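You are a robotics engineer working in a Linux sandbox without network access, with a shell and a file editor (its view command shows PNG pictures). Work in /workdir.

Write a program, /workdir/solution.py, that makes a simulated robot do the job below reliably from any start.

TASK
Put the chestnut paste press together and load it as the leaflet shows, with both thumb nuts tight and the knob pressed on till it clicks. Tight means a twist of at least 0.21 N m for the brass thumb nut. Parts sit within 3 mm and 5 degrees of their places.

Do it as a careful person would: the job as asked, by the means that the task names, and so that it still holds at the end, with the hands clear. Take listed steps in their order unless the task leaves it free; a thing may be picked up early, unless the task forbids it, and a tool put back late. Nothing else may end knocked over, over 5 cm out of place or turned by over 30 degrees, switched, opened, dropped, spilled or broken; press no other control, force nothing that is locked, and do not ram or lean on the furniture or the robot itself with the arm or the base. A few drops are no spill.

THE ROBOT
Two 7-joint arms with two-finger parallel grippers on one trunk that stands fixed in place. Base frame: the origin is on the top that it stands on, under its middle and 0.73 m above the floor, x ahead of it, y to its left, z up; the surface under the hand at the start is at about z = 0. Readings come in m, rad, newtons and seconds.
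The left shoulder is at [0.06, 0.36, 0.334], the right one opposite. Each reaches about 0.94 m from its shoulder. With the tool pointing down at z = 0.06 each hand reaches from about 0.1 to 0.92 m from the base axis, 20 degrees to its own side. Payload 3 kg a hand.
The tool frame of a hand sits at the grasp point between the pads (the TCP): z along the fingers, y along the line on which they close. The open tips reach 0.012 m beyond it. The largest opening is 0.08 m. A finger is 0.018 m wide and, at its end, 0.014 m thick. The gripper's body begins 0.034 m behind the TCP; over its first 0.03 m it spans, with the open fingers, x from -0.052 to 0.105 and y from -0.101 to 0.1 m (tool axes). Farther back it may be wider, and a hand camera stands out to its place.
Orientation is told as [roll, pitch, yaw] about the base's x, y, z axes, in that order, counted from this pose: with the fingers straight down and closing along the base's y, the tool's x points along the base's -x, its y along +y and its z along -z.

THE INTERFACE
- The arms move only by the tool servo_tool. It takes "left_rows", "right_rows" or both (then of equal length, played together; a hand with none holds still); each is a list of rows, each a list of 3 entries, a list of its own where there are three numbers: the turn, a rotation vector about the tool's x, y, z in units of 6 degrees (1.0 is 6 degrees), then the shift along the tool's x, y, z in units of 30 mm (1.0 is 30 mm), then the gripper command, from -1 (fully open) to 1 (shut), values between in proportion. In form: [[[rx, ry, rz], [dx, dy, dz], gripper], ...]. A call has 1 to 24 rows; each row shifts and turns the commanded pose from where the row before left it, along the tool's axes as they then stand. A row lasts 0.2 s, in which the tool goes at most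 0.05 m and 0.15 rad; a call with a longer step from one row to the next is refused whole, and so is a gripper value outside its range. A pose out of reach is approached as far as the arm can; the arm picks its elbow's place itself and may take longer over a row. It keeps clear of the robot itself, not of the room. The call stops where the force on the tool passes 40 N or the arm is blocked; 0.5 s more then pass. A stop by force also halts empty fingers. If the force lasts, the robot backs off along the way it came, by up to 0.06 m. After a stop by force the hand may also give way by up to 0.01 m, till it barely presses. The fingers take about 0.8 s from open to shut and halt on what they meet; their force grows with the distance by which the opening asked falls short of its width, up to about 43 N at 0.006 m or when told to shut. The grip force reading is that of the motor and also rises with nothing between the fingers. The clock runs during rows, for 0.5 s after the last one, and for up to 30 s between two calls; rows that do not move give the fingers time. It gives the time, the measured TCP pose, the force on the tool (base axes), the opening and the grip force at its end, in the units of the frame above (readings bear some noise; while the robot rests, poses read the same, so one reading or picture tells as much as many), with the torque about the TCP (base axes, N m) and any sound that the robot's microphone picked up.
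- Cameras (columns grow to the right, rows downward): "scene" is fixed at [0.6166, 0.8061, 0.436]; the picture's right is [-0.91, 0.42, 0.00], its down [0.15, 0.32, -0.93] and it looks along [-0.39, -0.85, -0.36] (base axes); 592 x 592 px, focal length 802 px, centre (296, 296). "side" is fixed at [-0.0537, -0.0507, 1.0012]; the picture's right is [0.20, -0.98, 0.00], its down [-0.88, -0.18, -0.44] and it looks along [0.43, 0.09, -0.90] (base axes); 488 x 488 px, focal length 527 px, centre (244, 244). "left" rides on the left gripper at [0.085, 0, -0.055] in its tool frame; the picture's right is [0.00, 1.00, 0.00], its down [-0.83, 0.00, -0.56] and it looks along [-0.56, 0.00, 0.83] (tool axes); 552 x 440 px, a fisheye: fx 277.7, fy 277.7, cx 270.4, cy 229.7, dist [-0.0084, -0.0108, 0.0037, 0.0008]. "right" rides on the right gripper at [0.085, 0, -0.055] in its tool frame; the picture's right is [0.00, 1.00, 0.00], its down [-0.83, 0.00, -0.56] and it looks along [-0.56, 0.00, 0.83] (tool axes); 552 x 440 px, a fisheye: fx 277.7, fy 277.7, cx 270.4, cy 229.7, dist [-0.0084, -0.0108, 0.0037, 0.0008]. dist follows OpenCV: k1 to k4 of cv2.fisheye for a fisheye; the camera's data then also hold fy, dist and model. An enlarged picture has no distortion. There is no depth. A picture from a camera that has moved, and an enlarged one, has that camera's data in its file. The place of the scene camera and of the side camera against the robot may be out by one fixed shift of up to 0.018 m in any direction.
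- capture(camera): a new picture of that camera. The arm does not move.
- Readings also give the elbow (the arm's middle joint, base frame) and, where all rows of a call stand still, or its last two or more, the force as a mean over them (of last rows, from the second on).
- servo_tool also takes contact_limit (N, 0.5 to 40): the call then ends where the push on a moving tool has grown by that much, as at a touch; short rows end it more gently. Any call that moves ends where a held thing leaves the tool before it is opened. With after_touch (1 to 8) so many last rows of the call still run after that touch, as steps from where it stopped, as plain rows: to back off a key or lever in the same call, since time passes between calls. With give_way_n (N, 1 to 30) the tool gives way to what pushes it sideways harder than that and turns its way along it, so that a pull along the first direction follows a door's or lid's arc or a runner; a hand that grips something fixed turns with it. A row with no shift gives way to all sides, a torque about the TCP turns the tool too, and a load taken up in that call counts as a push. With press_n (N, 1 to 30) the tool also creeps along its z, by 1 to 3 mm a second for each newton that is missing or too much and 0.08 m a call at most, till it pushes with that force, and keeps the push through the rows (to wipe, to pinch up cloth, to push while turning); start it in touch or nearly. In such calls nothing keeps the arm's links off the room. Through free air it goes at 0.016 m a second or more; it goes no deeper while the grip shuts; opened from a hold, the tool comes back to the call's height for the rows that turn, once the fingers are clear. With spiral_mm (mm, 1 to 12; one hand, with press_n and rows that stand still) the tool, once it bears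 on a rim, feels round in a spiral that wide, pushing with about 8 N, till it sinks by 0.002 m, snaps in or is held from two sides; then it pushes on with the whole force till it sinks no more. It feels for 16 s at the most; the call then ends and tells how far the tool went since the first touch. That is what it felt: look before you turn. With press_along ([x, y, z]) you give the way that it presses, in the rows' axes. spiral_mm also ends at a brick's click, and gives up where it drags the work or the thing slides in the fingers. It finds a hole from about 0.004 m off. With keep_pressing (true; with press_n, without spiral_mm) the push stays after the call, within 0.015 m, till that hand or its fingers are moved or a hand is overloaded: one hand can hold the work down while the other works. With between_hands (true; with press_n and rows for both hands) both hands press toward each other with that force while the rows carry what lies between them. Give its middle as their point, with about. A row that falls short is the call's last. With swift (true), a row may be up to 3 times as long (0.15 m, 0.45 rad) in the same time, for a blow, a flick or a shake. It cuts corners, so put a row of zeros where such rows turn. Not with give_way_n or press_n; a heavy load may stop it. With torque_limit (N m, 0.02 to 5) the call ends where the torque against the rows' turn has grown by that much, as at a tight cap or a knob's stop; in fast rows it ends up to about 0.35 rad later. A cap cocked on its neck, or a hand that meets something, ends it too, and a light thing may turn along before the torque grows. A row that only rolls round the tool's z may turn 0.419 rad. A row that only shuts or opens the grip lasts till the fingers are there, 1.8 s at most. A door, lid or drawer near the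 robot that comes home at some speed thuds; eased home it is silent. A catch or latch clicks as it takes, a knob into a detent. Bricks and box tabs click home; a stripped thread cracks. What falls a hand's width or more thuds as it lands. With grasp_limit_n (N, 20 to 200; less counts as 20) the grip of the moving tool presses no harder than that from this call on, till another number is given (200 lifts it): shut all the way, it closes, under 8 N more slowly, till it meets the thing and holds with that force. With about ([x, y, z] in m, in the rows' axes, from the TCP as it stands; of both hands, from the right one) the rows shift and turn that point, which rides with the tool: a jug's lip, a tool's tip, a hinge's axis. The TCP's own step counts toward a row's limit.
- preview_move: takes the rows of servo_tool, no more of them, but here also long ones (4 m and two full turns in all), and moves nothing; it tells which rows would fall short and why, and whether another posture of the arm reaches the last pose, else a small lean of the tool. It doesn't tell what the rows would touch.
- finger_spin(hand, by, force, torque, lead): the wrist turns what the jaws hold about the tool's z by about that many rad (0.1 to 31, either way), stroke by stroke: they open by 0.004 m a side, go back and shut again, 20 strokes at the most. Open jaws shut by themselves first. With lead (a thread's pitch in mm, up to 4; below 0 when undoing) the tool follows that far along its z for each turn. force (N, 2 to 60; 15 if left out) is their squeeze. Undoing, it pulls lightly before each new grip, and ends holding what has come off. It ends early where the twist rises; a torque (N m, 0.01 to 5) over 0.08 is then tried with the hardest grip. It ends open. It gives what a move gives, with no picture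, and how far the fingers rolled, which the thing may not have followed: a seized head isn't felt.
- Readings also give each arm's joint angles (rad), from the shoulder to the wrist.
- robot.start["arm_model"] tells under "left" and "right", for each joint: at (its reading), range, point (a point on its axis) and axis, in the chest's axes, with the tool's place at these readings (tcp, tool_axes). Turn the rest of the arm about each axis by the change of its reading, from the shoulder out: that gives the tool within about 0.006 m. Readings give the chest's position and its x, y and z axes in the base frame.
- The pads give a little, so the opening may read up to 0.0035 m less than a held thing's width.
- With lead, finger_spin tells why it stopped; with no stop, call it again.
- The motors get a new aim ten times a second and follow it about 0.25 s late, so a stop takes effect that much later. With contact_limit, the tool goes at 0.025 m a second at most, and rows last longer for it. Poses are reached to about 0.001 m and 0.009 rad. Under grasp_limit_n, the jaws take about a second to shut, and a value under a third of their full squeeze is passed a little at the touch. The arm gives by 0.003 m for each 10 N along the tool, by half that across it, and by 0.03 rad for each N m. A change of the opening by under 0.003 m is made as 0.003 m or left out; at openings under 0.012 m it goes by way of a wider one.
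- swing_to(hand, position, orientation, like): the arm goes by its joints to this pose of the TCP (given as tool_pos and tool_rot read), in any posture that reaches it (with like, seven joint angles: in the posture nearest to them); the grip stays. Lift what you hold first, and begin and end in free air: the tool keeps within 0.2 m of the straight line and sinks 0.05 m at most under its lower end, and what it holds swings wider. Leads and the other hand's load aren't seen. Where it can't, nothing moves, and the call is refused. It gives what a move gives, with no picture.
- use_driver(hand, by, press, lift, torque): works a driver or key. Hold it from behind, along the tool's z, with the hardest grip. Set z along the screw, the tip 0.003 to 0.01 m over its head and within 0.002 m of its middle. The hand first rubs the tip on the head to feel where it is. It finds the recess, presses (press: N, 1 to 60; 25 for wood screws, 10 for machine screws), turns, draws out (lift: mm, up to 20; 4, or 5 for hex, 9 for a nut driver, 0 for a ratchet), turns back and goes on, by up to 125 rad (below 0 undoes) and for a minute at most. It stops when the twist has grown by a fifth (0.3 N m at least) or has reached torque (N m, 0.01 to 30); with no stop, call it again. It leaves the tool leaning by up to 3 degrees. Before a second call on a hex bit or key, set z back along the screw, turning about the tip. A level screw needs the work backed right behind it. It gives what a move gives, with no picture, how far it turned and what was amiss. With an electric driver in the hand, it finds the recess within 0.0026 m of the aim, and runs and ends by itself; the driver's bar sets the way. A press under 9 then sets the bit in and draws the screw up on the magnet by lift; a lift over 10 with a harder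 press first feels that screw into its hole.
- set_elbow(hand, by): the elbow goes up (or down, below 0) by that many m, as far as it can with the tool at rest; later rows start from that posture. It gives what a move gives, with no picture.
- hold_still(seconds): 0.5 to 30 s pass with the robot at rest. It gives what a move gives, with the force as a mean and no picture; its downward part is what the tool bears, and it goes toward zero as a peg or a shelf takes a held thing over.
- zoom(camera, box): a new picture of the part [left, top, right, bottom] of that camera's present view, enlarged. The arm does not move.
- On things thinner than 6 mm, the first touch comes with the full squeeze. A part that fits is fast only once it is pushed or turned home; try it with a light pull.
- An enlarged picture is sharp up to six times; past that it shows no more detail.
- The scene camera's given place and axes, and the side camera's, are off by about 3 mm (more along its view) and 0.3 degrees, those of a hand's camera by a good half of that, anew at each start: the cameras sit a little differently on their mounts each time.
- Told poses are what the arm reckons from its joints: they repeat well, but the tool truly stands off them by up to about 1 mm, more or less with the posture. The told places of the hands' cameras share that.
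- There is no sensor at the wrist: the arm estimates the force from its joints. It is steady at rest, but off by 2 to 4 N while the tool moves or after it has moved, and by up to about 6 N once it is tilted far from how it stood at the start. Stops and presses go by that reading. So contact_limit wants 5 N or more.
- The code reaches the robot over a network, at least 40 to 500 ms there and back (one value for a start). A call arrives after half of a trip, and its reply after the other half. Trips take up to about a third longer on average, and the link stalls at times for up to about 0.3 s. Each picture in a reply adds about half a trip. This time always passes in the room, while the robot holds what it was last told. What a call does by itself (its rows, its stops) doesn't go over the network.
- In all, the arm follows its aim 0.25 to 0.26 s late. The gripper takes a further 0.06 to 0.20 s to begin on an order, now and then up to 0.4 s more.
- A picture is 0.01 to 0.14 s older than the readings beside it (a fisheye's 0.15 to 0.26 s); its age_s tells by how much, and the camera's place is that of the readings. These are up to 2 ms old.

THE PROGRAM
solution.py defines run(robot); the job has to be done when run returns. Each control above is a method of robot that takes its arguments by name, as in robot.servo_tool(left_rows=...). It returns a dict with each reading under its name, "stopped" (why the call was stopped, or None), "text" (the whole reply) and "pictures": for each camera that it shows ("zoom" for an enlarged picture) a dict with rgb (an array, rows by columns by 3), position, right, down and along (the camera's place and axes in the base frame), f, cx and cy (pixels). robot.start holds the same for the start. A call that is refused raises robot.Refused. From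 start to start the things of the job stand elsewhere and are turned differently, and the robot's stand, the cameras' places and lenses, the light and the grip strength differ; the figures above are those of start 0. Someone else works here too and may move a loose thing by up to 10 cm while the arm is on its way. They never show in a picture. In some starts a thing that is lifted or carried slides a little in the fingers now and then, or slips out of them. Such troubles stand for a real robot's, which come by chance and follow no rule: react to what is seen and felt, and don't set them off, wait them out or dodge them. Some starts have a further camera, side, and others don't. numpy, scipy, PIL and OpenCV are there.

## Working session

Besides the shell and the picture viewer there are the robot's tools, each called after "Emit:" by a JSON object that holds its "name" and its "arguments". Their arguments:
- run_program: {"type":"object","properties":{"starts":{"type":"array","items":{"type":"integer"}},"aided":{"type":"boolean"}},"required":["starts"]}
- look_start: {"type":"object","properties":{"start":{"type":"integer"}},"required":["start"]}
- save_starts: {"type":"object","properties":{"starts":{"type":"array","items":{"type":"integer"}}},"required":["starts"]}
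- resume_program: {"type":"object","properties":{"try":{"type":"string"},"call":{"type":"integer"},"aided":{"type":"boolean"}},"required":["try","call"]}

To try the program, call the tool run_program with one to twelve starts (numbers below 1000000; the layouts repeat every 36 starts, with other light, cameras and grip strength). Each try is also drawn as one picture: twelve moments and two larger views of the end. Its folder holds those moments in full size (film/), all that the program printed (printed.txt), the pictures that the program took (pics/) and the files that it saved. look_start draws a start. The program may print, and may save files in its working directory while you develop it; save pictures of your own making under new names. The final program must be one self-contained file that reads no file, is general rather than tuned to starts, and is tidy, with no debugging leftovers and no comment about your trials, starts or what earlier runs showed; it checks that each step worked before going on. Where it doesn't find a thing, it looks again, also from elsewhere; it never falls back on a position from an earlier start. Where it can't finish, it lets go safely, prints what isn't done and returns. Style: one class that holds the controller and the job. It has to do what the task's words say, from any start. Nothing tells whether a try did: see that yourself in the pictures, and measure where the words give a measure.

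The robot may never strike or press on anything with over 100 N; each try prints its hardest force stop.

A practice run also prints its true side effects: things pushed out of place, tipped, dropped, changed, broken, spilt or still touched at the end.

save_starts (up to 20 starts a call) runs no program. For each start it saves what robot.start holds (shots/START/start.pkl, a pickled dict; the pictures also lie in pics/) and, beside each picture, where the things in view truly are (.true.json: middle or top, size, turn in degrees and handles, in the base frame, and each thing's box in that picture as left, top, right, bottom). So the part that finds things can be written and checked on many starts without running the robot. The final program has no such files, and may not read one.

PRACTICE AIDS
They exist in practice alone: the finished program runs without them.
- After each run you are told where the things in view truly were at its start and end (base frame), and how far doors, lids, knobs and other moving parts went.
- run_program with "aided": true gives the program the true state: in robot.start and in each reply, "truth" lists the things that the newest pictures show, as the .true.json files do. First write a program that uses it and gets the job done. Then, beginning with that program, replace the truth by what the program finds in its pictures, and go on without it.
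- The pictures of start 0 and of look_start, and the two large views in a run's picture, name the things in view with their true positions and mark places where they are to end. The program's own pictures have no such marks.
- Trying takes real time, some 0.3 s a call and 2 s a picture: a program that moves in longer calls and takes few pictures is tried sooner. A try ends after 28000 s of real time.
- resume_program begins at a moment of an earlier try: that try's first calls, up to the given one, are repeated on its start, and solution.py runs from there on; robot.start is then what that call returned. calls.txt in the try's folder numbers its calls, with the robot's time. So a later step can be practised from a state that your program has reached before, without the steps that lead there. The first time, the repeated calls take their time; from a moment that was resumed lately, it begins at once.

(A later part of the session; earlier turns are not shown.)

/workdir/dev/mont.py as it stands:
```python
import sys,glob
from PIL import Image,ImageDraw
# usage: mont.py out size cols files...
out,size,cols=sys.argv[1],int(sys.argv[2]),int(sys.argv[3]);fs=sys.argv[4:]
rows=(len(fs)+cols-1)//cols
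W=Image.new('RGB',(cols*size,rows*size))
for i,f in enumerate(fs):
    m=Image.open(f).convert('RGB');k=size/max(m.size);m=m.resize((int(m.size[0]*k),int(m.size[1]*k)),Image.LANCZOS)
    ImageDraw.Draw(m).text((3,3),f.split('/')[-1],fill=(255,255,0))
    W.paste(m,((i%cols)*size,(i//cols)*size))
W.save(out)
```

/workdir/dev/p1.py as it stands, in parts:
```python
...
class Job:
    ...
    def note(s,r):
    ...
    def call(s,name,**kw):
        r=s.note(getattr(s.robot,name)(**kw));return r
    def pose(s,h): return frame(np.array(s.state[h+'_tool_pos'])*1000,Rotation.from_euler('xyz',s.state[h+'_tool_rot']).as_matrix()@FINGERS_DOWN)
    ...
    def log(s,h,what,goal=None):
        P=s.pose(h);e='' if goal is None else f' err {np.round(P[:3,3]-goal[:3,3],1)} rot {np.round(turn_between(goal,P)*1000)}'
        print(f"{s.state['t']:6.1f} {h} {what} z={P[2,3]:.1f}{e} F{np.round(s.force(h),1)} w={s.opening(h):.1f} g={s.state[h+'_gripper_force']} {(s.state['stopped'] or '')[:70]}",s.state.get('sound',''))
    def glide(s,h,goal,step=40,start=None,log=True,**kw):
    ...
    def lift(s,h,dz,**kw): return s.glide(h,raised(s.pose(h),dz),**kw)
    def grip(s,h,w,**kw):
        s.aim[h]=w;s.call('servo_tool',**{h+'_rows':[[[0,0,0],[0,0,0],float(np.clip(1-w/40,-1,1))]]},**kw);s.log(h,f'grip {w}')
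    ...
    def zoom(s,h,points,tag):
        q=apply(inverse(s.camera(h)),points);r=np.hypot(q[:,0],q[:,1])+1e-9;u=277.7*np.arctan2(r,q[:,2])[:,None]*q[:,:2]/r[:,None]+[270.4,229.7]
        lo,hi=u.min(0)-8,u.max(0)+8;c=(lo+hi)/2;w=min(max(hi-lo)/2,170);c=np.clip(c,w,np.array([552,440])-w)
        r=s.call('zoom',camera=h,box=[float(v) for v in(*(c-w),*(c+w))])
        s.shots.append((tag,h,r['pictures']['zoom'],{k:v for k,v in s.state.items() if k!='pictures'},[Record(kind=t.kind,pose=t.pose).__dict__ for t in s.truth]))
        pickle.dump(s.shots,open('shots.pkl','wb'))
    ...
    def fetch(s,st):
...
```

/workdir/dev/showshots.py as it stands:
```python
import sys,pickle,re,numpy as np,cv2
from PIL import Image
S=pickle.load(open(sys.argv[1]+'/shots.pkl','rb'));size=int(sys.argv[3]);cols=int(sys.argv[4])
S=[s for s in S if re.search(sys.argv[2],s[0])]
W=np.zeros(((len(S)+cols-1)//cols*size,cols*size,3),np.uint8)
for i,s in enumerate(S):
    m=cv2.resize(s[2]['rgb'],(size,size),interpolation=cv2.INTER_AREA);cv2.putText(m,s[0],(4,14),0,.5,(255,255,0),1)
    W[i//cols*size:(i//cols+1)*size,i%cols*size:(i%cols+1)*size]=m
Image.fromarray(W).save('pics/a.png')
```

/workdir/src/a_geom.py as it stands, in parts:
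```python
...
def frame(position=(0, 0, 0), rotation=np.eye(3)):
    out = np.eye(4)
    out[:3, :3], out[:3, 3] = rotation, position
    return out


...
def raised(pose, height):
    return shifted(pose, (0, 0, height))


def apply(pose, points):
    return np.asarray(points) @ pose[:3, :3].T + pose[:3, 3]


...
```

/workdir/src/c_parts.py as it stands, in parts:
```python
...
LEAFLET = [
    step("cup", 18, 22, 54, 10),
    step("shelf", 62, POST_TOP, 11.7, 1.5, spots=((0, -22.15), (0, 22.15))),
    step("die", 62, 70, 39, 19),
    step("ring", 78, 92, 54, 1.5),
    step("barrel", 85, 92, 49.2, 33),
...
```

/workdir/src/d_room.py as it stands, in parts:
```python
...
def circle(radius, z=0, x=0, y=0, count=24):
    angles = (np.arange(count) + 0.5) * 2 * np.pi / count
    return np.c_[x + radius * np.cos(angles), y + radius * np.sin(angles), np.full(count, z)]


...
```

```bash
cd /workdir; cut -c1-210 runs/016_start0/printed.txt | grep -v swing | sed -n '14,75p'
```

```text
 810.0 right glide z=206.3 err [0.1 0.1 0.3] rot [-2. -5.  0.] F[-2.8 -1.8 -1.1] w=26.2 g=43.0  
 811.4 right glide z=201.8 err [-0.  -0.6 -0.2] rot [-2. -5.  0.] F[-3.  -1.2 -0.4] w=26.2 g=43.1  
 812.5 right glide z=199.5 err [ 0.4 -0.2 -0. ] rot [-0.  5.  0.] F[-2.8 -1.3 -0.7] w=26.2 g=43.3  
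 815.7 right glide z=189.3 err [-0.2  0.1  1.8] rot [0. 0. 0.] F[-2.7 -1.6 -0.6] w=26.2 g=43.0 stopped in row 11 (right hand): the force on the tool changed by as mu 
{'name': 'brass thumb nut', 'centre': [0.424, -0.343, 0.274], 'size': [0.028, 0.028, 0.014], 'yaw': -161.0, 'tilt': 0, 'foot_top_z': [0.267, 0.282]}
0.333 -3.648 2.077
 818.3 right roll 1.24 q7 1.55 xy [0.1 0.1] lean [-0.009 -0.004] tq [-0.07, -0.07, 0.03] z=189.1 F[-1.2 -0.6  0.8] w=26.2 g=42.8  
 819.6 right grip 38 z=189.0 F[-1.3 -1.   0. ] w=38.2 g=0.1  
  total 1.2 [0.267, 0.282] -161.0
 823.6 right roll -4.18 q7 -2.56 xy [ 0.4 -0.1] lean [0.002 0.011] tq [-0.25, -0.08, 0.09] z=188.9 F[-1.8  0.8 -1.4] w=38.2 g=0.0  
 824.8 right glide z=189.0 err [-0.3  0.3 -0. ] rot [ 3. -4.  6.] F[-1.9  1.9 -1. ] w=38.2 g=0.0  
 826.1 right grip 0 z=188.9 F[-0.4 -0.1 -0.2] w=26.2 g=43.1  
 829.4 right roll 4.15 q7 1.53 xy [ 0.5 -0.3] lean [0.001 0.   ] tq [0.12, -0.33, 0.0] z=188.4 F[ 0.7 -3.7  1. ] w=26.2 g=43.1  
 831.2 right grip 38 z=188.3 F[-2.1 -0.7 -0.1] w=38.2 g=0.1  
  total 5.3 [0.267, 0.282] -161.0
 835.3 right roll -4.15 q7 -2.58 xy [-0.2  0.2] lean [-0.002 -0.003] tq [-0.17, -0.12, 0.01] z=187.8 F[-1.1 -0.4 -0.2] w=38.2 g=0.0  
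 836.5 right glide z=187.8 err [-0.3  0.2 -0.2] rot [ 3. -2.  8.] F[-1.1 -0.6 -0.5] w=38.2 g=0.0  
 838.0 right grip 0 z=188.7 F[ 1.6 -2.3  1.5] w=26.2 g=42.6  
 841.5 right roll 4.15 q7 1.51 xy [ 0.3 -0.1] lean [0. 0.] tq [-0.13, -0.12, -0.04] z=187.8 F[-1.4 -2.2  4.4] w=26.2 g=43.4  
 842.8 right grip 38 z=186.7 F[-1.2 -0.6  0.4] w=38.2 g=0.0  
  total 9.4 [0.267, 0.282] -161.0
 846.7 right roll -4.13 q7 -2.55 xy [-0.2 -0.3] lean [-0.    -0.002] tq [-0.06, -0.16, -0.11] z=187.1 F[-2.4 -1.3  0.2] w=38.2 g=0.1  
 847.8 right glide z=187.0 err [-0.1 -0.3 -0.1] rot [2. 0. 9.] F[-2.8 -1.2  0.2] w=38.2 g=0.0  
 849.4 right grip 0 z=187.4 F[-2.8 -1.   1. ] w=26.6 g=43.3  
 852.8 right roll 4.12 q7 1.50 xy [ 0.2 -0.3] lean [0.002 0.002] tq [-0.11, -0.07, 0.04] z=186.5 F[-2.9 -1.6  3. ] w=26.6 g=43.1  
 854.1 right grip 38 z=185.1 F[-3.1 -0.7 -0.4] w=37.4 g=0.1  
  total 13.4 [0.267, 0.282] -161.0
 858.1 right roll -4.12 q7 -2.56 xy [ 0.1 -0. ] lean [-0.003  0.002] tq [-0.24, -0.19, -0.03] z=185.5 F[-3.2  0.8  1.4] w=37.4 g=0.1  
 859.2 right glide z=186.5 err [ 0.3 -0.3  0.4] rot [-2. -4.  7.] F[-3.1  0.8  1.2] w=37.4 g=0.0  
 860.8 right grip 0 z=186.5 F[-4.   1.2  1.2] w=26.7 g=43.0  
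 864.5 right roll 4.13 q7 1.52 xy [-0.2 -0. ] lean [-0.002  0.002] tq [-0.05, -0.26, 0.06] z=185.7 F[-2.3 -1.1  1.7] w=26.7 g=43.0  
 865.8 right grip 38 z=185.0 F[-2.1 -0.5 -1.5] w=37.8 g=0.1  
  total 17.5 [0.267, 0.282] -161.0
 869.8 right roll -4.14 q7 -2.57 xy [0.2 0.1] lean [0. 0.] tq [-0.19, -0.28, 0.1] z=184.8 F[-3.8  0.   0.1] w=37.8 g=0.2  
 870.9 right glide z=186.0 err [0.3 0.2 0.9] rot [0. 0. 6.] F[-4.  -0.3  0.1] w=37.8 g=0.0  
 872.3 right grip 0 z=185.9 F[-3.7 -0.4  0. ] w=26.9 g=42.9  
 875.6 right roll 4.14 q7 1.51 xy [-0.4  0.1] lean [-0.004  0.   ] tq [-0.14, -0.2, 0.1] z=185.0 F[-2.1 -1.3  3. ] w=26.9 g=43.2  
 877.0 right grip 38 z=183.9 F[-1.  -0.2  0.2] w=37.8 g=0.1  
  total 21.6 [0.267, 0.282] -161.0
 881.0 right roll -4.14 q7 -2.57 xy [-0.4 -0.1] lean [0.002 0.001] tq [-0.1, -0.02, 0.12] z=183.9 F[-2.1 -0.5  2. ] w=37.8 g=0.0  
 882.1 right glide z=183.9 err [-0.3 -0.1 -0.2] rot [-2.  2.  7.] F[-2.  -0.5  2.1] w=37.8 g=0.1  
 883.5 right grip 0 z=184.8 F[-3.9 -3.9  3.2] w=26.9 g=43.3  
 886.8 right roll 4.15 q7 1.53 xy [ 0.4 -0.1] lean [0.003 0.002] tq [-0.09, -0.16, -0.06] z=184.1 F[-2.7 -1.2  2.5] w=26.9 g=42.7  
 888.1 right grip 38 z=182.8 F[-2.1 -0.2 -0.5] w=37.8 g=0.2  
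  total 25.7 [0.267, 0.282] -161.0
 892.1 right roll -4.15 q7 -2.57 xy [ 0.5 -0. ] lean [-0.002 -0.002] tq [-0.24, -0.33, -0.06] z=183.0 F[-3.  1.  1.] w=37.8 g=0.0  
 893.2 right glide z=183.0 err [ 0.4 -0.1 -0.2] rot [ 2. -1.  5.] F[-2.8  0.5  0.9] w=37.8 g=0.1  
 894.7 right grip 0 z=183.9 F[-1.2 -1.   3.3] w=26.9 g=43.0  
 899.3 right roll 4.14 q7 1.52 xy [ 0.2 -0.1] lean [-0.002  0.   ] tq [-0.16, -0.01, 0.02] z=183.2 F[-1.6 -1.2  3.6] w=26.9 g=43.2  
 900.7 right grip 38 z=182.0 F[-1.3 -0.7  1.3] w=37.8 g=0.0  
  total 29.8 [0.267, 0.282] -161.0
 904.8 right roll -4.13 q7 -2.57 xy [-0.7 -0. ] lean [ 0.    -0.002] tq [-0.24, -0.27, -0.02] z=182.0 F[-3.   0.6 -0.2] w=37.8 g=0.0  
 906.0 right glide z=183.0 err [ 0.5 -0.2  0.8] rot [0. 0. 7.] F[-3.   0.4  0. ] w=37.8 g=0.1  
 907.3 right grip 0 z=182.9 F[-4.6  2.  -0.5] w=26.9 g=43.1  
 910.9 right roll 4.14 q7 1.54 xy [-0.1 -0. ] lean [-0.002 -0.007] tq [-0.15, 0.03, 0.02] z=182.0 F[-2.5 -4.4  3.8] w=26.9 g=43.0  
 912.7 right grip 38 z=182.0 F[-0.9 -0.5 -0.7] w=37.8 g=0.0  
  total 33.9 [0.267, 0.282] -161.0
 916.8 right roll -4.16 q7 -2.58 xy [0.1 0.3] lean [0.005 0.002] tq [-0.16, -0.02, -0.06] z=181.2 F[-1.3 -0.9  0. ] w=37.8 g=0.0  
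 918.0 right glide z=182.6 err [0.3 0.3 0.6] rot [-5. -3.  9.] F[-0.9 -1.   0.5] w=37.8 g=0.1  
 919.5 right grip 0 z=182.5 F[-0.4 -1.6  0.7] w=26.6 g=42.7  
 924.4 right roll 4.15 q7 0.96 xy [0.8 0.2] lean [ 0.002 -0.002] tq [-0.15, -0.25, -0.08] z=181.9 F[-1.2 -0.4  0.6] w=26.1 g=42.9 stopped in row 12 (right hand): the torque grew by the amount asked; t 
 925.7 right grip 38 z=181.9 F[-2.5  0.   0.3] w=38.1 g=0.0  
```

```bash
cd /workdir; cut -c1-210 runs/016_start0/printed.txt | grep -v swing | grep -v "^\[\] " | sed -n '76,104p'; python3 dev/showshots.py runs/016_start0 'knob' 280 6
```

```text
  total 37.4 [0.267, 0.282] -161.0
 928.1 right glide z=292.2 err [-0.5 -0.5  0.3] rot [-1. -0.  0.] F[-1.5 -1.3  0. ] w=38.1 g=0.1  
===== knob left tilt 0 clear 30 30 strain 0.0 0.5 yaw rel -290 plan s 0.6
 936.8 left grip 50 z=350.7 F[-1.7  1.  -0.7] w=50.6 g=0.0  
 949.9 left glide z=62.6 err [ 0.9 -0.7  0.4] rot [-4. -5.  4.] F[-1.5 -1.   0.7] w=50.6 g=0.0  
 952.3 left glide z=28.5 err [0.2 0.2 0.2] rot [-2. -4. -5.] F[-3.7 -1.4  0. ] w=50.6 g=0.1  
 954.1 left glide z=21.5 err [-0.6  0.3 -0.8] rot [7. 5. 4.] F[-1.6 -0.8  1. ] w=50.6 g=0.1  
 955.4 left grip 0 z=21.8 F[-1.5 -0.8  1.1] w=36.0 g=43.0  
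 957.2 left glide z=51.9 err [0.4 0.3 0.1] rot [ 2. -0.  0.] F[-1.5 -1.  -0.4] w=36.0 g=42.8  
   truth-held [ 0.1 -0.5 -0.6] 0
 960.8 left glide z=289.6 err [-1.1 -0.5 -0.4] rot [-0.  2.  4.] F[-1.8 -2.   0.2] w=36.0 g=42.8  
 965.6 left glide z=258.9 err [0.1 0.2 0.4] rot [-3. -3. -4.] F[-1.3 -1.3  0.4] w=36.0 g=42.7  
 967.1 left glide z=246.9 err [ 0.3 -0.  -0.6] rot [2. 3. 5.] F[-1.4 -0.8  0. ] w=36.0 g=42.5  
   truth-held [-0.3 -0.1 -0.1] 0
 969.1 left glide z=242.0 err [-0.7 -0.   0.5] rot [6. 1. 0.] F[-2.2 -2.  -0.1] w=36.0 g=43.4  
 970.4 left glide z=238.0 err [0.8 0.4 0.5] rot [ 0. -7. -1.] F[-0.8 -0.7  0.8] w=36.0 g=42.7  
 971.9 left glide z=234.5 err [-0.1 -0.2 -0.5] rot [ 0.  4. -1.] F[-2.7 -0.7  0.4] w=36.0 g=42.5  
 975.3 left glide z=223.5 err [ 0.  -0.3  1. ] rot [0. 0. 0.] F[-1.2 -0.4  2.6] w=36.0 g=42.8  
{'name': 'round knob', 'centre': [0.181, 0.005, 0.214], 'size': [0.038, 0.038, 0.025], 'yaw': -140.0, 'tilt': 0, 'foot_top_z': [0.201, 0.227]}
 977.3 left glide z=222.3 err [-0.1 -0.1  0.3] rot [0. 0. 0.] F[-1.1 -0.4  3.4] w=36.0 g=42.6  
[('paste', [0.09, 0.125]), ('piston', [0.123, 0.208]), ('knob', [0.2, 0.226])]
 979.3 left glide z=221.3 err [0.1 0.  0.5] rot [0. 0. 0.] F[-2.2 -0.5  4.8] w=36.0 g=42.9  
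[('paste', [0.089, 0.124]), ('piston', [0.122, 0.207]), ('knob', [0.199, 0.224])]
 981.5 left glide z=220.9 err [0.5 0.4 1.1] rot [ 0. -2.  0.] F[-3.9 -1.2  4.8] w=36.0 g=42.7  
[('paste', [0.089, 0.124]), ('piston', [0.121, 0.207]), ('knob', [0.199, 0.224])]
 983.4 left glide z=219.7 err [-0.4  0.   0.3] rot [-1.  2. -0.] F[-1.6  0.   7.7] w=36.0 g=43.1  
[('paste', [0.088, 0.124]), ('piston', [0.12, 0.206]), ('knob', [0.198, 0.223])]
 985.5 left glide z=219.0 err [ 0.5 -0.3  0.8] rot [-0. -2.  0.] F[-2.4  0.2  9.9] w=36.0 g=42.7  
[('paste', [0.088, 0.123]), ('piston', [0.12, 0.205]), ('knob', [0.197, 0.222])]
```

View /workdir/pics/a.png

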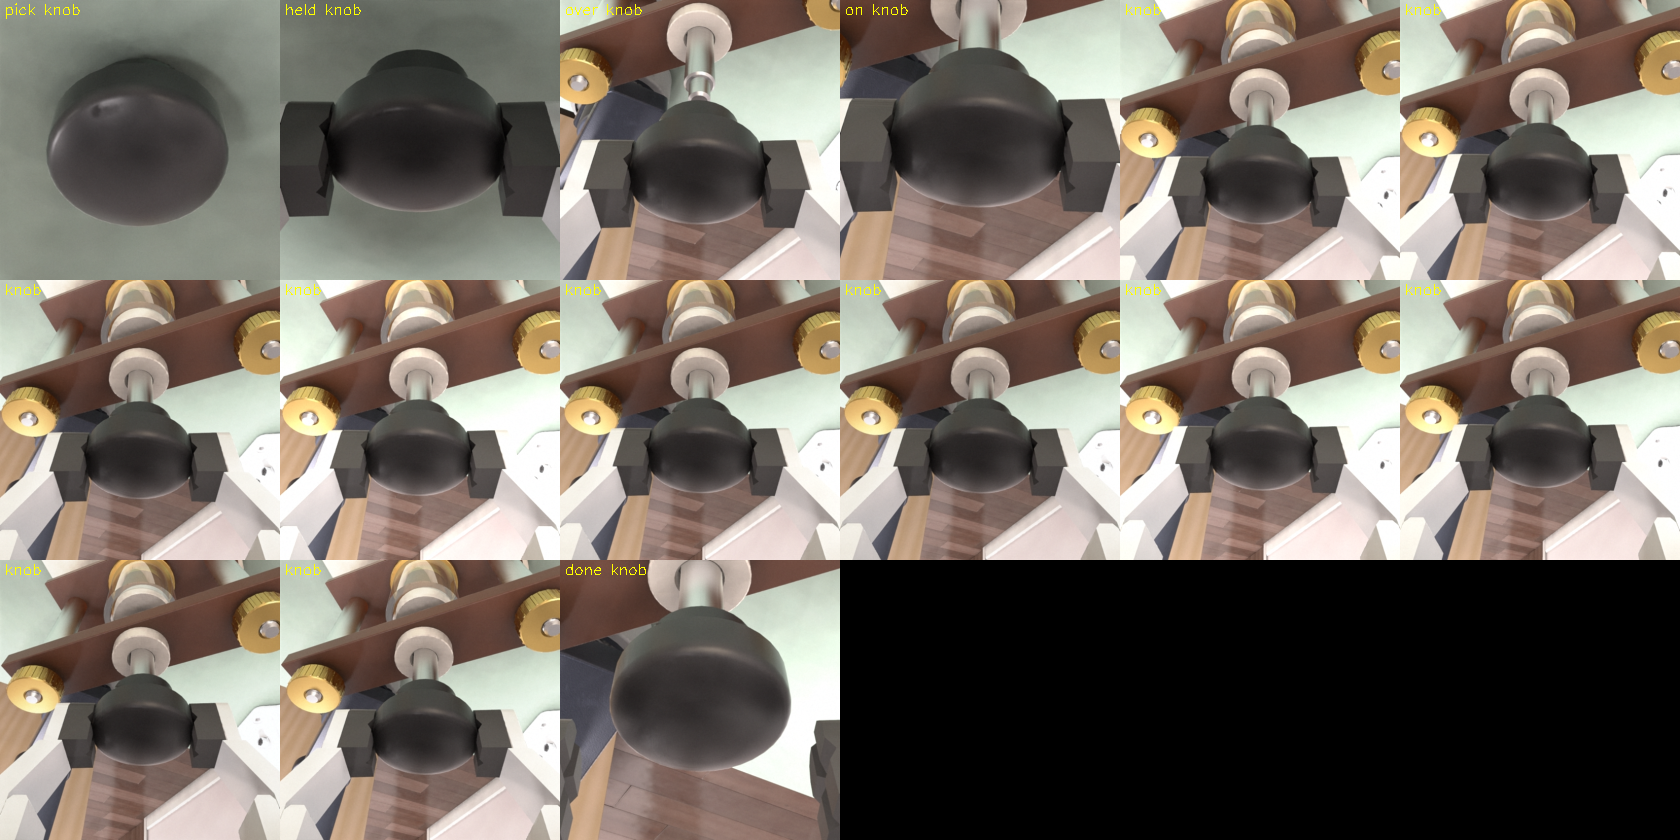

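```bash
cd /workdir; tail -4 runs/016_start0/calls.txt; cat > dev/p2.py <<'E'
def run(robot):
    s=Job(robot);h='left';s.call('capture',camera='scene')
    def rep(tag):
        r=robot.zoom(camera='scene',box=[300,190,400,340]);s.note(r)
        print(tag,[(t.kind,t.raw['centre'],t.raw['foot_top_z'],t.raw['size'][2],t.raw['tilt']) for t in s.truth if t.kind in('knob','piston','paste')])
    rep('start');s.call('hold_still',seconds=10);rep('10 s')
    P=s.pose(h);k=next(t for t in s.truth if t.kind=='knob');T=frame(k.pose[:3,3]+(0,0,23),P[:3,:3])
    s.glide(h,raised(T,8),10);s.glide(h,T,2);s.grip(h,0);s.lift(h,14,step=2);rep('up');s.call('hold_still',seconds=3);rep('up')
    s.lift(h,-9.5,step=1);s.grip(h,50);rep('down');s.lift(h,80);s.call('hold_still',seconds=5);rep('end')
E
cat src/a_geom.py src/b_kin.py src/c_parts.py src/d_room.py dev/p1.py dev/p2.py > solution.py; python3 -c "import solution"
```

```text
455 1000.5 s servo_tool
456 1002.6 s servo_tool
457 1003.1 s zoom
458 1004.6 s servo_tool
```

Emit:
{"name": "resume_program", "arguments": {"try": "016_start0", "call": 458, "aided": true}}

```text
start 0: the program ran to its end; ended at 1044 s after 17 calls; force stops 0; side effects: none; picture: runs/017_start0/film.png
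truly, at the start (base frame, m): press base middle [0.181, 0.006, 0.089], turned 140.0 degrees; catch cup middle [0.152, -0.158, 0.01], turned -56.0 degrees; barrel shelf middle [0.269, 0.281, 0.019], turned -13.0 degrees; perforated die middle [0.302, 0.167, 0.015], turned 177.0 degrees; red seal ring middle [0.314, -0.142, 0.004], turned -94.0 degrees; clear barrel middle [0.398, 0.026, 0.025], turned 164.0 degrees; chestnut paste roll middle [0.417, 0.106, 0.018], turned 11.0 degrees; piston middle [0.206, -0.3, 0.043], turned 98.0 degrees; long sleeve middle [0.446, 0.323, 0.053], turned -121.0 degrees; long sleeve middle [0.418, 0.275, 0.053], turned -121.0 degrees; top bar middle [0.289, 0.365, 0.02], turned -13.0 degrees; guide bush middle [0.433, -0.175, 0.009], turned 98.0 degrees; brass thumb nut middle [0.38, -0.273, 0.007], turned 87.0 degrees; brass thumb nut middle [0.425, -0.343, 0.007], turned -160.0 degrees; round knob middle [0.461, -0.23, 0.013], turned -99.0 degrees; press leaflet middle [0.595, 0.109, 0.133], turned -88.0 degrees
truly, at the end (base frame, m): press base middle [0.181, 0.006, 0.089], turned 140.0 degrees; catch cup middle [0.181, 0.005, 0.028], turned -81.0 degrees; barrel shelf middle [0.181, 0.006, 0.066], turned -40.0 degrees; perforated die middle [0.181, 0.007, 0.077], turned -170.0 degrees; red seal ring middle [0.314, -0.142, 0.004], turned -96.0 degrees; clear barrel middle [0.181, 0.006, 0.103], turned 161.0 degrees; chestnut paste roll middle [0.181, 0.007, 0.108], turned 120.0 degrees; piston middle [0.181, 0.006, 0.166], turned -13.0 degrees; long sleeve middle [0.229, -0.033, 0.111], turned -59.0 degrees; long sleeve middle [0.134, 0.046, 0.111], turned -93.0 degrees; top bar middle [0.18, 0.006, 0.157], turned 140.0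 degrees; guide bush middle [0.181, 0.006, 0.161], turned 35.0 degrees; brass thumb nut middle [0.229, -0.034, 0.169], turned -66.0 degrees; brass thumb nut middle [0.133, 0.046, 0.169], turned -111.0 degrees; round knob middle [0.181, 0.006, 0.213], turned -141.0 degrees; docker frame middle [0.306, -0.736, 0.072], turned -90.0 degrees
start [('paste', [0.181, 0.007, 0.108], [0.09, 0.125], 0.035, 0), ('piston', [0.181, 0.005, 0.166], [0.124, 0.209], 0.085, 0), ('knob', [0.181, 0.005, 0.213], [0.2, 0.225], 0.025, 0)]
10 s [('paste', [0.181, 0.007, 0.108], [0.09, 0.125], 0.035, 0), ('piston', [0.181, 0.005, 0.166], [0.124, 0.209], 0.085, 0), ('knob', [0.181, 0.005, 0.213], [0.2, 0.225], 0.025, 0)]
1019.8 left glide z=230.9 err [-0.3  0.1 -0.3] rot [2. 0. 0.] F[-1.1 -1.7  0.2] w=46.1 g=0.1  
1021.6 left glide z=223.1 err [ 0.7 -0.4 -0.2] rot [2. 0. 0.] F[-1.2 -0.8  0.3] w=46.1 g=0.0  
1023.4 left grip 0 z=223.2 F[-1.2 -0.8  0.6] w=35.8 g=42.9  
1025.8 left glide z=237.7 err [ 0.1 -0.2  0.5] rot [0. 0. 0.] F[-2.5 -1.5 -1.5] w=35.8 g=42.7  
up [('paste', [0.181, 0.007, 0.108], [0.09, 0.125], 0.035, 0), ('piston', [0.181, 0.004, 0.181], [0.138, 0.223], 0.085, 0), ('knob', [0.181, 0.004, 0.227], [0.214, 0.239], 0.025, 0)]
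up [('paste', [0.181, 0.007, 0.108], [0.09, 0.125], 0.035, 0), ('piston', [0.181, 0.004, 0.181], [0.138, 0.223], 0.085, 0), ('knob', [0.181, 0.004, 0.227], [0.214, 0.239], 0.025, 0)]
1034.0 left glide z=228.9 err [-0.1 -0.1  0.9] rot [0. 0. 0.] F[-0.7 -2.  -1.4] w=35.8 g=43.1  
1035.4 left grip 50 z=229.0 F[-0.7 -2.  -0.7] w=49.9 g=0.0  
down [('paste', [0.181, 0.007, 0.108], [0.09, 0.125], 0.035, 0), ('piston', [0.181, 0.006, 0.166], [0.124, 0.209], 0.085, 0), ('knob', [0.181, 0.006, 0.213], [0.2, 0.225], 0.025, 0)]
1037.4 left glide z=309.0 err [0.2 0.5 0. ] rot [-0. -2. -0.] F[-1.3 -2.  -0.1] w=49.9 g=0.0  
end [('paste', [0.181, 0.007, 0.108], [0.09, 0.125], 0.035, 0), ('piston', [0.181, 0.006, 0.166], [0.124, 0.209], 0.085, 0), ('knob', [0.181, 0.006, 0.213], [0.2, 0.225], 0.025, 0)]
```

```bash
cd /workdir; python3 dev/mont.py pics/a.png 400 4 $(ls runs/017_start0/pics/*zoom.png | sed -n '1p;3p;5p;6p')
```

```text
(no output)
```

View /workdir/pics/a.png

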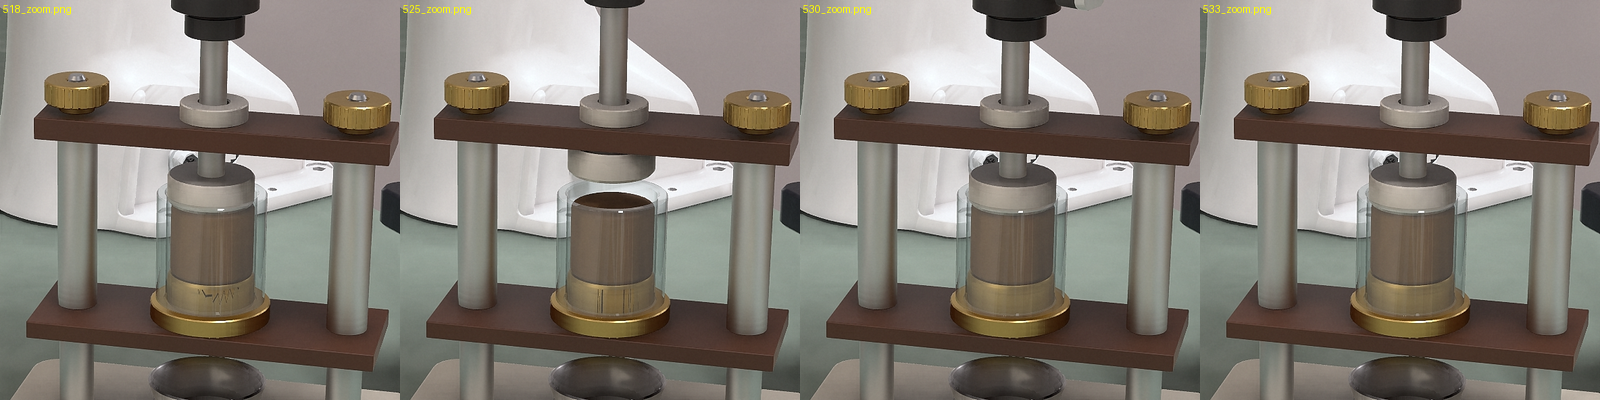

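```bash
cd /workdir; grep -n "97[3-7]\.[0-9] s" runs/016_start0/calls.txt; cat > dev/p2.py <<'E'
def run(robot):
    s=Job(robot);h='left';s.aim[h]=0
    def rep(tag):
        r=robot.zoom(camera='scene',box=[300,190,400,340]);s.note(r)
        print(tag,[(t.kind,round(t.pose[2,3],1)) for t in s.truth if t.kind in('knob','piston','paste')])
    rep('start');s.lift(h,3,step=1);rep('free')
    for lim in(5,8,10,12,14,16,18):
        r=s.call('servo_tool',left_rows=[[[0,0,0],[0,0,5/30],1]]*5+[[[0,0,0],[0,0,-14/30],1]],contact_limit=lim,after_touch=1);s.log(h,f'press {lim}');print(r.get('heard'),r['stopped']);rep('after')
        s.glide(h,raised(s.pose(h),226.5-s.pose(h)[2,3]),1.5)
        if r.get('heard'):break
    s.grip(h,50);s.lift(h,30);rep('end')
E
cat src/a_geom.py src/b_kin.py src/c_parts.py src/d_room.py dev/p1.py dev/p2.py > solution.py; python3 -c "import solution"
```

```text
432:432 975.3 s servo_tool
433:433 975.7 s zoom
434:434 977.3 s servo_tool
435:435 977.7 s zoom
```

Emit:
{"name": "resume_program", "arguments": {"try": "016_start0", "call": 432, "aided": true}}

```text
start 0: the program ran to its end; ended at 1008 s after 21 calls; force stops 0; side effects: none; picture: runs/018_start0/film.png
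truly, at the start (base frame, m): press base middle [0.181, 0.006, 0.089], turned 140.0 degrees; catch cup middle [0.152, -0.158, 0.01], turned -56.0 degrees; barrel shelf middle [0.269, 0.281, 0.019], turned -13.0 degrees; perforated die middle [0.302, 0.167, 0.015], turned 177.0 degrees; red seal ring middle [0.314, -0.142, 0.004], turned -94.0 degrees; clear barrel middle [0.398, 0.026, 0.025], turned 164.0 degrees; chestnut paste roll middle [0.417, 0.106, 0.018], turned 11.0 degrees; piston middle [0.206, -0.3, 0.043], turned 98.0 degrees; long sleeve middle [0.446, 0.323, 0.053], turned -121.0 degrees; long sleeve middle [0.418, 0.275, 0.053], turned -121.0 degrees; top bar middle [0.289, 0.365, 0.02], turned -13.0 degrees; guide bush middle [0.433, -0.175, 0.009], turned 98.0 degrees; brass thumb nut middle [0.38, -0.273, 0.007], turned 87.0 degrees; brass thumb nut middle [0.425, -0.343, 0.007], turned -160.0 degrees; round knob middle [0.461, -0.23, 0.013], turned -99.0 degrees; press leaflet middle [0.595, 0.109, 0.133], turned -88.0 degrees
truly, at the end (base frame, m): press base middle [0.181, 0.006, 0.089], turned 140.0 degrees; catch cup middle [0.181, 0.006, 0.028], turned -81.0 degrees; barrel shelf middle [0.181, 0.006, 0.066], turned -40.0 degrees; perforated die middle [0.181, 0.007, 0.077], turned -170.0 degrees; red seal ring middle [0.314, -0.142, 0.004], turned -96.0 degrees; clear barrel middle [0.181, 0.006, 0.103], turned 161.0 degrees; chestnut paste roll middle [0.181, 0.007, 0.109], turned 120.0 degrees; piston middle [0.181, 0.006, 0.169], turned -12.0 degrees; long sleeve middle [0.229, -0.033, 0.111], turned -59.0 degrees; long sleeve middle [0.134, 0.046, 0.111], turned -93.0 degrees; top bar middle [0.18, 0.006, 0.157], turned 140.0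 degrees; guide bush middle [0.181, 0.006, 0.161], turned 35.0 degrees; brass thumb nut middle [0.229, -0.034, 0.169], turned -66.0 degrees; brass thumb nut middle [0.133, 0.046, 0.169], turned -111.0 degrees; round knob middle [0.181, 0.006, 0.215], turned -140.0 degrees; paste board middle [0.406, -0.085, 0.002], turned -90.0 degrees
start [('paste', np.float64(90.2)), ('piston', np.float64(124.2)), ('knob', np.float64(201.2))]
 977.7 left glide z=225.4 err [-0.2  0.4 -1. ] rot [0. 0. 0.] F[-1.8 -2.3  0.2] w=36.0 g=42.7  
free [('paste', np.float64(91.2)), ('piston', np.float64(126.2)), ('knob', np.float64(203.8))]
 980.4 left press 5 z=238.2 F[-1.4 -1.8  0.5] w=36.0 g=43.4  
None None
after [('paste', np.float64(91.2)), ('piston', np.float64(126.2)), ('knob', np.float64(216.8))]
 983.6 left glide z=226.2 err [ 0.2 -0.1 -0.3] rot [0. 0. 0.] F[-1.6 -1.   0.8] w=36.0 g=42.8  
 985.9 left press 8 z=237.2 F[-1.6 -1.8 -0.1] w=36.0 g=42.9  
None None
after [('paste', np.float64(91.2)), ('piston', np.float64(126.2)), ('knob', np.float64(215.2))]
 989.0 left glide z=227.2 err [ 0.  -0.1  0.7] rot [0. 0. 0.] F[-2.8 -1.  -0.2] w=36.0 g=42.7  
 991.5 left press 10 z=236.3 F[-2.4 -0.4 -1.1] w=36.0 g=43.1  
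None None
after [('paste', np.float64(91.2)), ('piston', np.float64(126.2)), ('knob', np.float64(214.2))]
 994.6 left glide z=226.2 err [ 0.  -0.3 -0.3] rot [0. 0. 0.] F[-1.7 -1.5  0. ] w=36.0 g=43.1  
 996.9 left press 12 z=235.7 F[-2.6 -1.4 -0.9] w=36.0 g=43.1  
None None
after [('paste', np.float64(91.2)), ('piston', np.float64(126.2)), ('knob', np.float64(213.8))]
 999.9 left glide z=227.0 err [-0.2 -0.1  0.5] rot [0. 0. 0.] F[-1.8 -0.7 -0.2] w=36.0 g=43.6  
1002.5 left press 14 z=232.3 F[-2.  -1.3 -2.3] w=36.0 g=43.2  
snap None
after [('paste', np.float64(91.2)), ('piston', np.float64(135.2)), ('knob', np.float64(211.2))]
1004.9 left glide z=227.4 err [ 0.2 -0.2  0.9] rot [0. 0. 0.] F[-0.6 -0.8 -1.2] w=36.0 g=43.5  
1006.2 left grip 50 z=227.4 F[-0.6 -0.7 -0.5] w=49.9 g=0.0  
1007.5 left glide z=257.9 err [0.1 0.5 0.5] rot [0. 0. 0.] F[-2.1 -2.  -0.3] w=49.9 g=0.1  
end [('paste', np.float64(91.2)), ('piston', np.float64(126.2)), ('knob', np.float64(202.8))]
```

```bash
cd /workdir; cut -c1-200 runs/018_start0/printed.txt | head -20
```

```text
start [('paste', np.float64(90.2)), ('piston', np.float64(124.2)), ('knob', np.float64(201.2))]
 977.7 left glide z=225.4 err [-0.2  0.4 -1. ] rot [0. 0. 0.] F[-1.8 -2.3  0.2] w=36.0 g=42.7  
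free [('paste', np.float64(91.2)), ('piston', np.float64(126.2)), ('knob', np.float64(203.8))]
 980.4 left press 5 z=238.2 F[-1.4 -1.8  0.5] w=36.0 g=43.4  
None None
after [('paste', np.float64(91.2)), ('piston', np.float64(126.2)), ('knob', np.float64(216.8))]
 983.6 left glide z=226.2 err [ 0.2 -0.1 -0.3] rot [0. 0. 0.] F[-1.6 -1.   0.8] w=36.0 g=42.8  
 985.9 left press 8 z=237.2 F[-1.6 -1.8 -0.1] w=36.0 g=42.9  
None None
after [('paste', np.float64(91.2)), ('piston', np.float64(126.2)), ('knob', np.float64(215.2))]
 989.0 left glide z=227.2 err [ 0.  -0.1  0.7] rot [0. 0. 0.] F[-2.8 -1.  -0.2] w=36.0 g=42.7  
 991.5 left press 10 z=236.3 F[-2.4 -0.4 -1.1] w=36.0 g=43.1  
None None
after [('paste', np.float64(91.2)), ('piston', np.float64(126.2)), ('knob', np.float64(214.2))]
 994.6 left glide z=226.2 err [ 0.  -0.3 -0.3] rot [0. 0. 0.] F[-1.7 -1.5  0. ] w=36.0 g=43.1  
 996.9 left press 12 z=235.7 F[-2.6 -1.4 -0.9] w=36.0 g=43.1  
None None
after [('paste', np.float64(91.2)), ('piston', np.float64(126.2)), ('knob', np.float64(213.8))]
 999.9 left glide z=227.0 err [-0.2 -0.1  0.5] rot [0. 0. 0.] F[-1.8 -0.7 -0.2] w=36.0 g=43.6  
1002.5 left press 14 z=232.3 F[-2.  -1.3 -2.3] w=36.0 g=43.2  
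```

```bash
cd /workdir
grep -n " 14[0-9]\.[0-9] s" runs/012_start0/calls.txt; cat > dev/p2.py <<'E'
def run(robot):
    s=Job(robot);st=LEAFLET[3];st.tip=1
    og=s.grip
    def grip(h,w,**kw):
        if w==51:
            part=next(t for t in s.truth if t.kind=='ring');pts=apply(part.pose,circle(34,4))
            for w in(50,47,44):
                og(h,w);s.lift(h,8,step=2);s.zoom(h,pts,f'ring {w}');print(part.raw);
                if w>44:s.lift(h,-8,step=1)
            s.lift(h,-8,step=1)
        else:og(h,w,**kw)
    s.grip=grip
    p=s.fetch(st);h=p.hand
    for i in range(4):
        s.lift(h,-2,step=1,contact_limit=5);s.zoom(h,p.pts(raised(p.goal,10)),'down');print(p.part.raw)
    og(h,62);s.zoom(h,p.pts(raised(p.goal,10)),'open');print(p.part.raw)
    s.lift(h,15,step=5);s.zoom(h,p.pts(raised(p.goal,10)),'up');print(p.part.raw)
E
cat src/a_geom.py src/b_kin.py src/c_parts.py src/d_room.py dev/p1.py dev/p2.py > solution.py; python3 -c "import solution"
```

```text
79:79 140.0 s servo_tool
80:80 142.0 s servo_tool
81:81 142.4 s zoom
82:82 144.7 s servo_tool
83:83 145.1 s capture
```

Emit:
{"name": "resume_program", "arguments": {"try": "012_start0", "call": 82, "aided": true}}

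```text
start 0: the program ran to its end; ended at 223 s after 45 calls; force stops 2, the hardest at 167 N; side effects: none; picture: runs/019_start0/film.png
truly, at the start (base frame, m): press base middle [0.181, 0.006, 0.089], turned 140.0 degrees; catch cup middle [0.152, -0.158, 0.01], turned -56.0 degrees; barrel shelf middle [0.269, 0.281, 0.019], turned -13.0 degrees; perforated die middle [0.302, 0.167, 0.015], turned 177.0 degrees; red seal ring middle [0.314, -0.142, 0.004], turned -94.0 degrees; clear barrel middle [0.398, 0.026, 0.025], turned 164.0 degrees; chestnut paste roll middle [0.417, 0.106, 0.018], turned 11.0 degrees; piston middle [0.206, -0.3, 0.043], turned 98.0 degrees; long sleeve middle [0.446, 0.323, 0.053], turned -121.0 degrees; long sleeve middle [0.418, 0.275, 0.053], turned -121.0 degrees; top bar middle [0.289, 0.365, 0.02], turned -13.0 degrees; guide bush middle [0.433, -0.175, 0.009], turned 98.0 degrees; brass thumb nut middle [0.38, -0.273, 0.007], turned 87.0 degrees; brass thumb nut middle [0.425, -0.343, 0.007], turned -160.0 degrees; round knob middle [0.461, -0.23, 0.013], turned -99.0 degrees; press leaflet middle [0.595, 0.109, 0.133], turned -88.0 degrees
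truly, at the end (base frame, m): press base middle [0.181, 0.006, 0.089], turned 140.0 degrees; catch cup middle [0.181, 0.006, 0.028], turned -81.0 degrees; barrel shelf middle [0.181, 0.006, 0.066], turned -40.0 degrees; perforated die middle [0.181, 0.007, 0.077], turned -170.0 degrees; red seal ring middle [0.314, -0.142, 0.004], turned -94.0 degrees; clear barrel middle [0.398, 0.026, 0.025], turned 164.0 degrees; chestnut paste roll middle [0.417, 0.106, 0.018], turned 11.0 degrees; piston middle [0.206, -0.3, 0.043], turned 98.0 degrees; long sleeve middle [0.446, 0.323, 0.053], turned -121.0 degrees; long sleeve middle [0.418, 0.275, 0.053], turned -121.0 degrees; top bar middle [0.289, 0.365, 0.02], turned -13.0 degrees; guide bush middle [0.433, -0.175, 0.009], turned 98.0 degrees; brass thumb nut middle [0.38, -0.273, 0.007], turned 87.0 degrees; brass thumb nut middle [0.425, -0.343, 0.007], turned -160.0 degrees; round knob middle [0.461, -0.23, 0.013], turned -99.0 degrees; paste board middle [0.406, -0.085, 0.002], turned -90.0 degrees
me': 'red seal ring', 'centre': [0.314, -0.142, 0.004], 'size': [0.054, 0.054, 0.007], 'yaw': -94.0, 'tilt': 0, 'foot_top_z': [0.0, 0.007]}
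 191.9 left glide z=19.0 err [0.6 0.2 6.9] rot [-0. -2.  0.] F[-6.   5.6 17.7] w=43.0 g=0.0  
 193.7 left glide z=42.1 err [-0.3 -0.1 -6.9] rot [ 0.  2. -0.] F[-1.5  0.2 -0.3] w=43.0 g=0.1  
   truth-held [  0.    0.1 -23.1] 0
 196.5 left glide z=281.6 err [-0.5  0.1  0.6] rot [ 0.  0. -3.] F[-1.5  0.4 -0.6] w=43.0 g=0.2  
 202.4 left swing dq 0.04 z=280.7 err [ 0.   0.3 -0.3] rot [-5. -2.  4.] F[-1.6 -1.9  0.3] w=43.0 g=0.0  
 204.4 left glide z=136.2 err [-0.9 -0.6  0.4] rot [ 2.  5. -7.] F[-2.   1.4  0.6] w=43.0 g=0.1  
 205.9 left glide z=124.5 err [-0.3  0.3 -0.2] rot [ 7. -2.  3.] F[-2.3  0.   1.1] w=43.0 g=0.1  
   truth-held [ 133.4 -148.2 -105.5] 0
 207.9 left glide z=118.5 err [-0.4 -0.1 -0.2] rot [-6. -2.  3.] F[-1.9  0.2 -0.3] w=43.0 g=0.1  
 209.3 left glide z=115.1 err [0.5 0.1 0.3] rot [ 0.  3. -2.] F[-1.7 -1.2  0.5] w=43.0 g=0.1  
 210.4 left glide z=112.1 err [ 0.4 -0.1 -0.1] rot [ 0.  2. -2.] F[-2.6  0.3  1.8] w=43.0 g=0.1  
 211.8 left glide z=110.0 err [ 0.2  0.2 -0.1] rot [0. 0. 0.] F[-1.2 -0.5  0.3] w=43.0 g=0.0  
{'name': 'red seal ring', 'centre': [0.314, -0.142, 0.004], 'size': [0.054, 0.054, 0.007], 'yaw': -94.0, 'tilt': 0, 'foot_top_z': [0.0, 0.007]}
 213.8 left glide z=108.5 err [ 0.  -0.1  0.5] rot [0. 0. 0.] F[-1.8  0.5  0.3] w=43.0 g=0.1  
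{'name': 'red seal ring', 'centre': [0.314, -0.142, 0.004], 'size': [0.054, 0.054, 0.007], 'yaw': -94.0, 'tilt': 0, 'foot_top_z': [0.0, 0.007]}
 215.7 left glide z=105.9 err [-0.3  0.2 -0.6] rot [ 0.  1. -0.] F[-1.2  0.2 -0.4] w=43.0 g=0.0  
{'name': 'red seal ring', 'centre': [0.314, -0.142, 0.004], 'size': [0.054, 0.054, 0.007], 'yaw': -94.0, 'tilt': 0, 'foot_top_z': [0.0, 0.007]}
 217.8 left glide z=103.9 err [0.2 0.  0. ] rot [-0. -1.  0.] F[-1.  -0.2 -0.6] w=43.0 g=0.0  
{'name': 'red seal ring', 'centre': [0.314, -0.142, 0.004], 'size': [0.054, 0.054, 0.007], 'yaw': -94.0, 'tilt': 0, 'foot_top_z': [0.0, 0.007]}
 220.0 left grip 62 z=103.9 F[-0.5 -0.7 -0.3] w=62.1 g=0.0  
{'name': 'red seal ring', 'centre': [0.314, -0.142, 0.004], 'size': [0.054, 0.054, 0.007], 'yaw': -94.0, 'tilt': 0, 'foot_top_z': [0.0, 0.007]}
 222.2 left glide z=118.7 err [-0.1  0.1 -0.2] rot [0. 0. 0.] F[-1.9 -0.6  0.2] w=62.1 g=0.1  
{'name': 'red seal ring', 'centre': [0.314, -0.142, 0.004], 'size': [0.054, 0.054, 0.007], 'yaw': -94.0, 'tilt': 0, 'foot_top_z': [0.0, 0.007]}
```

```bash
cd /workdir; cut -c1-170 runs/019_start0/printed.txt | grep -vE "swing" | head -24 | sed "s/'name'.*'centre'//"; python3 dev/showshots.py runs/019_start0 '.' 330 5
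```

```text
===== ring left tilt 0 clear 30 10 strain 1.1 0.6 yaw rel -210 plan s 1.1
 156.3 left grip 66 z=350.4 F[-1.7  2.5  0. ] w=66.6 g=0.1  
 167.4 left glide z=44.4 err [1.4 0.5 0.1] rot [0. 0. 2.] F[-2.1  1.1  0.6] w=66.6 g=0.1  
 169.5 left glide z=19.5 err [-0.2 -0.1  0.2] rot [ 0.  0. -0.] F[-1.6  0.1 -0.5] w=66.6 g=0.0  
 171.3 left glide z=12.6 err [-0.3 -0.5 -0.7] rot [ 0.  0. -0.] F[-1.1 -0.7  1.5] w=66.6 g=0.0  
 173.2 left grip 50 z=12.5 F[-1.6 -0.1  1.3] w=48.2 g=1.5  
 175.5 left glide z=20.1 err [-0.2  0.4 -0.4] rot [0. 0. 0.] F[-3.5 -1.  -2. ] w=52.0 g=0.0  
{: [0.314, -0.142, 0.004], 'size': [0.054, 0.054, 0.007], 'yaw': -94.0, 'tilt': 0, 'foot_top_z': [0.0, 0.007]}
 178.7 left glide z=19.1 err [ 0.1 -0.1  7. ] rot [0. 0. 2.] F[-5.9  6.2 16.2] w=49.0 g=0.0  
 180.3 left grip 47 z=19.1 F[-5.7  5.5 16.9] w=46.6 g=2.3  
 182.1 left glide z=19.8 err [-0.1  0.  -7.3] rot [0. 0. 0.] F[-2.5  0.  -0.5] w=46.1 g=0.1  
{: [0.314, -0.142, 0.004], 'size': [0.054, 0.054, 0.007], 'yaw': -94.0, 'tilt': 0, 'foot_top_z': [0.0, 0.007]}
 185.3 left glide z=19.3 err [ 0.3 -0.2  7.5] rot [-0.  2.  1.] F[-6.   4.6 16.9] w=46.1 g=0.1  
 186.9 left grip 44 z=19.3 F[-6.8  3.9 16. ] w=43.4 g=1.0  
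 188.8 left glide z=20.1 err [-0.3  0.2 -7.2] rot [0. 0. 0.] F[-1.7 -0.8 -0.2] w=43.0 g=0.1  
{: [0.314, -0.142, 0.004], 'size': [0.054, 0.054, 0.007], 'yaw': -94.0, 'tilt': 0, 'foot_top_z': [0.0, 0.007]}
 191.9 left glide z=19.0 err [0.6 0.2 6.9] rot [-0. -2.  0.] F[-6.   5.6 17.7] w=43.0 g=0.0  
 193.7 left glide z=42.1 err [-0.3 -0.1 -6.9] rot [ 0.  2. -0.] F[-1.5  0.2 -0.3] w=43.0 g=0.1  
   truth-held [  0.    0.1 -23.1] 0
 196.5 left glide z=281.6 err [-0.5  0.1  0.6] rot [ 0.  0. -3.] F[-1.5  0.4 -0.6] w=43.0 g=0.2  
 204.4 left glide z=136.2 err [-0.9 -0.6  0.4] rot [ 2.  5. -7.] F[-2.   1.4  0.6] w=43.0 g=0.1  
 205.9 left glide z=124.5 err [-0.3  0.3 -0.2] rot [ 7. -2.  3.] F[-2.3  0.   1.1] w=43.0 g=0.1  
   truth-held [ 133.4 -148.2 -105.5] 0
 207.9 left glide z=118.5 err [-0.4 -0.1 -0.2] rot [-6. -2.  3.] F[-1.9  0.2 -0.3] w=43.0 g=0.1  
```

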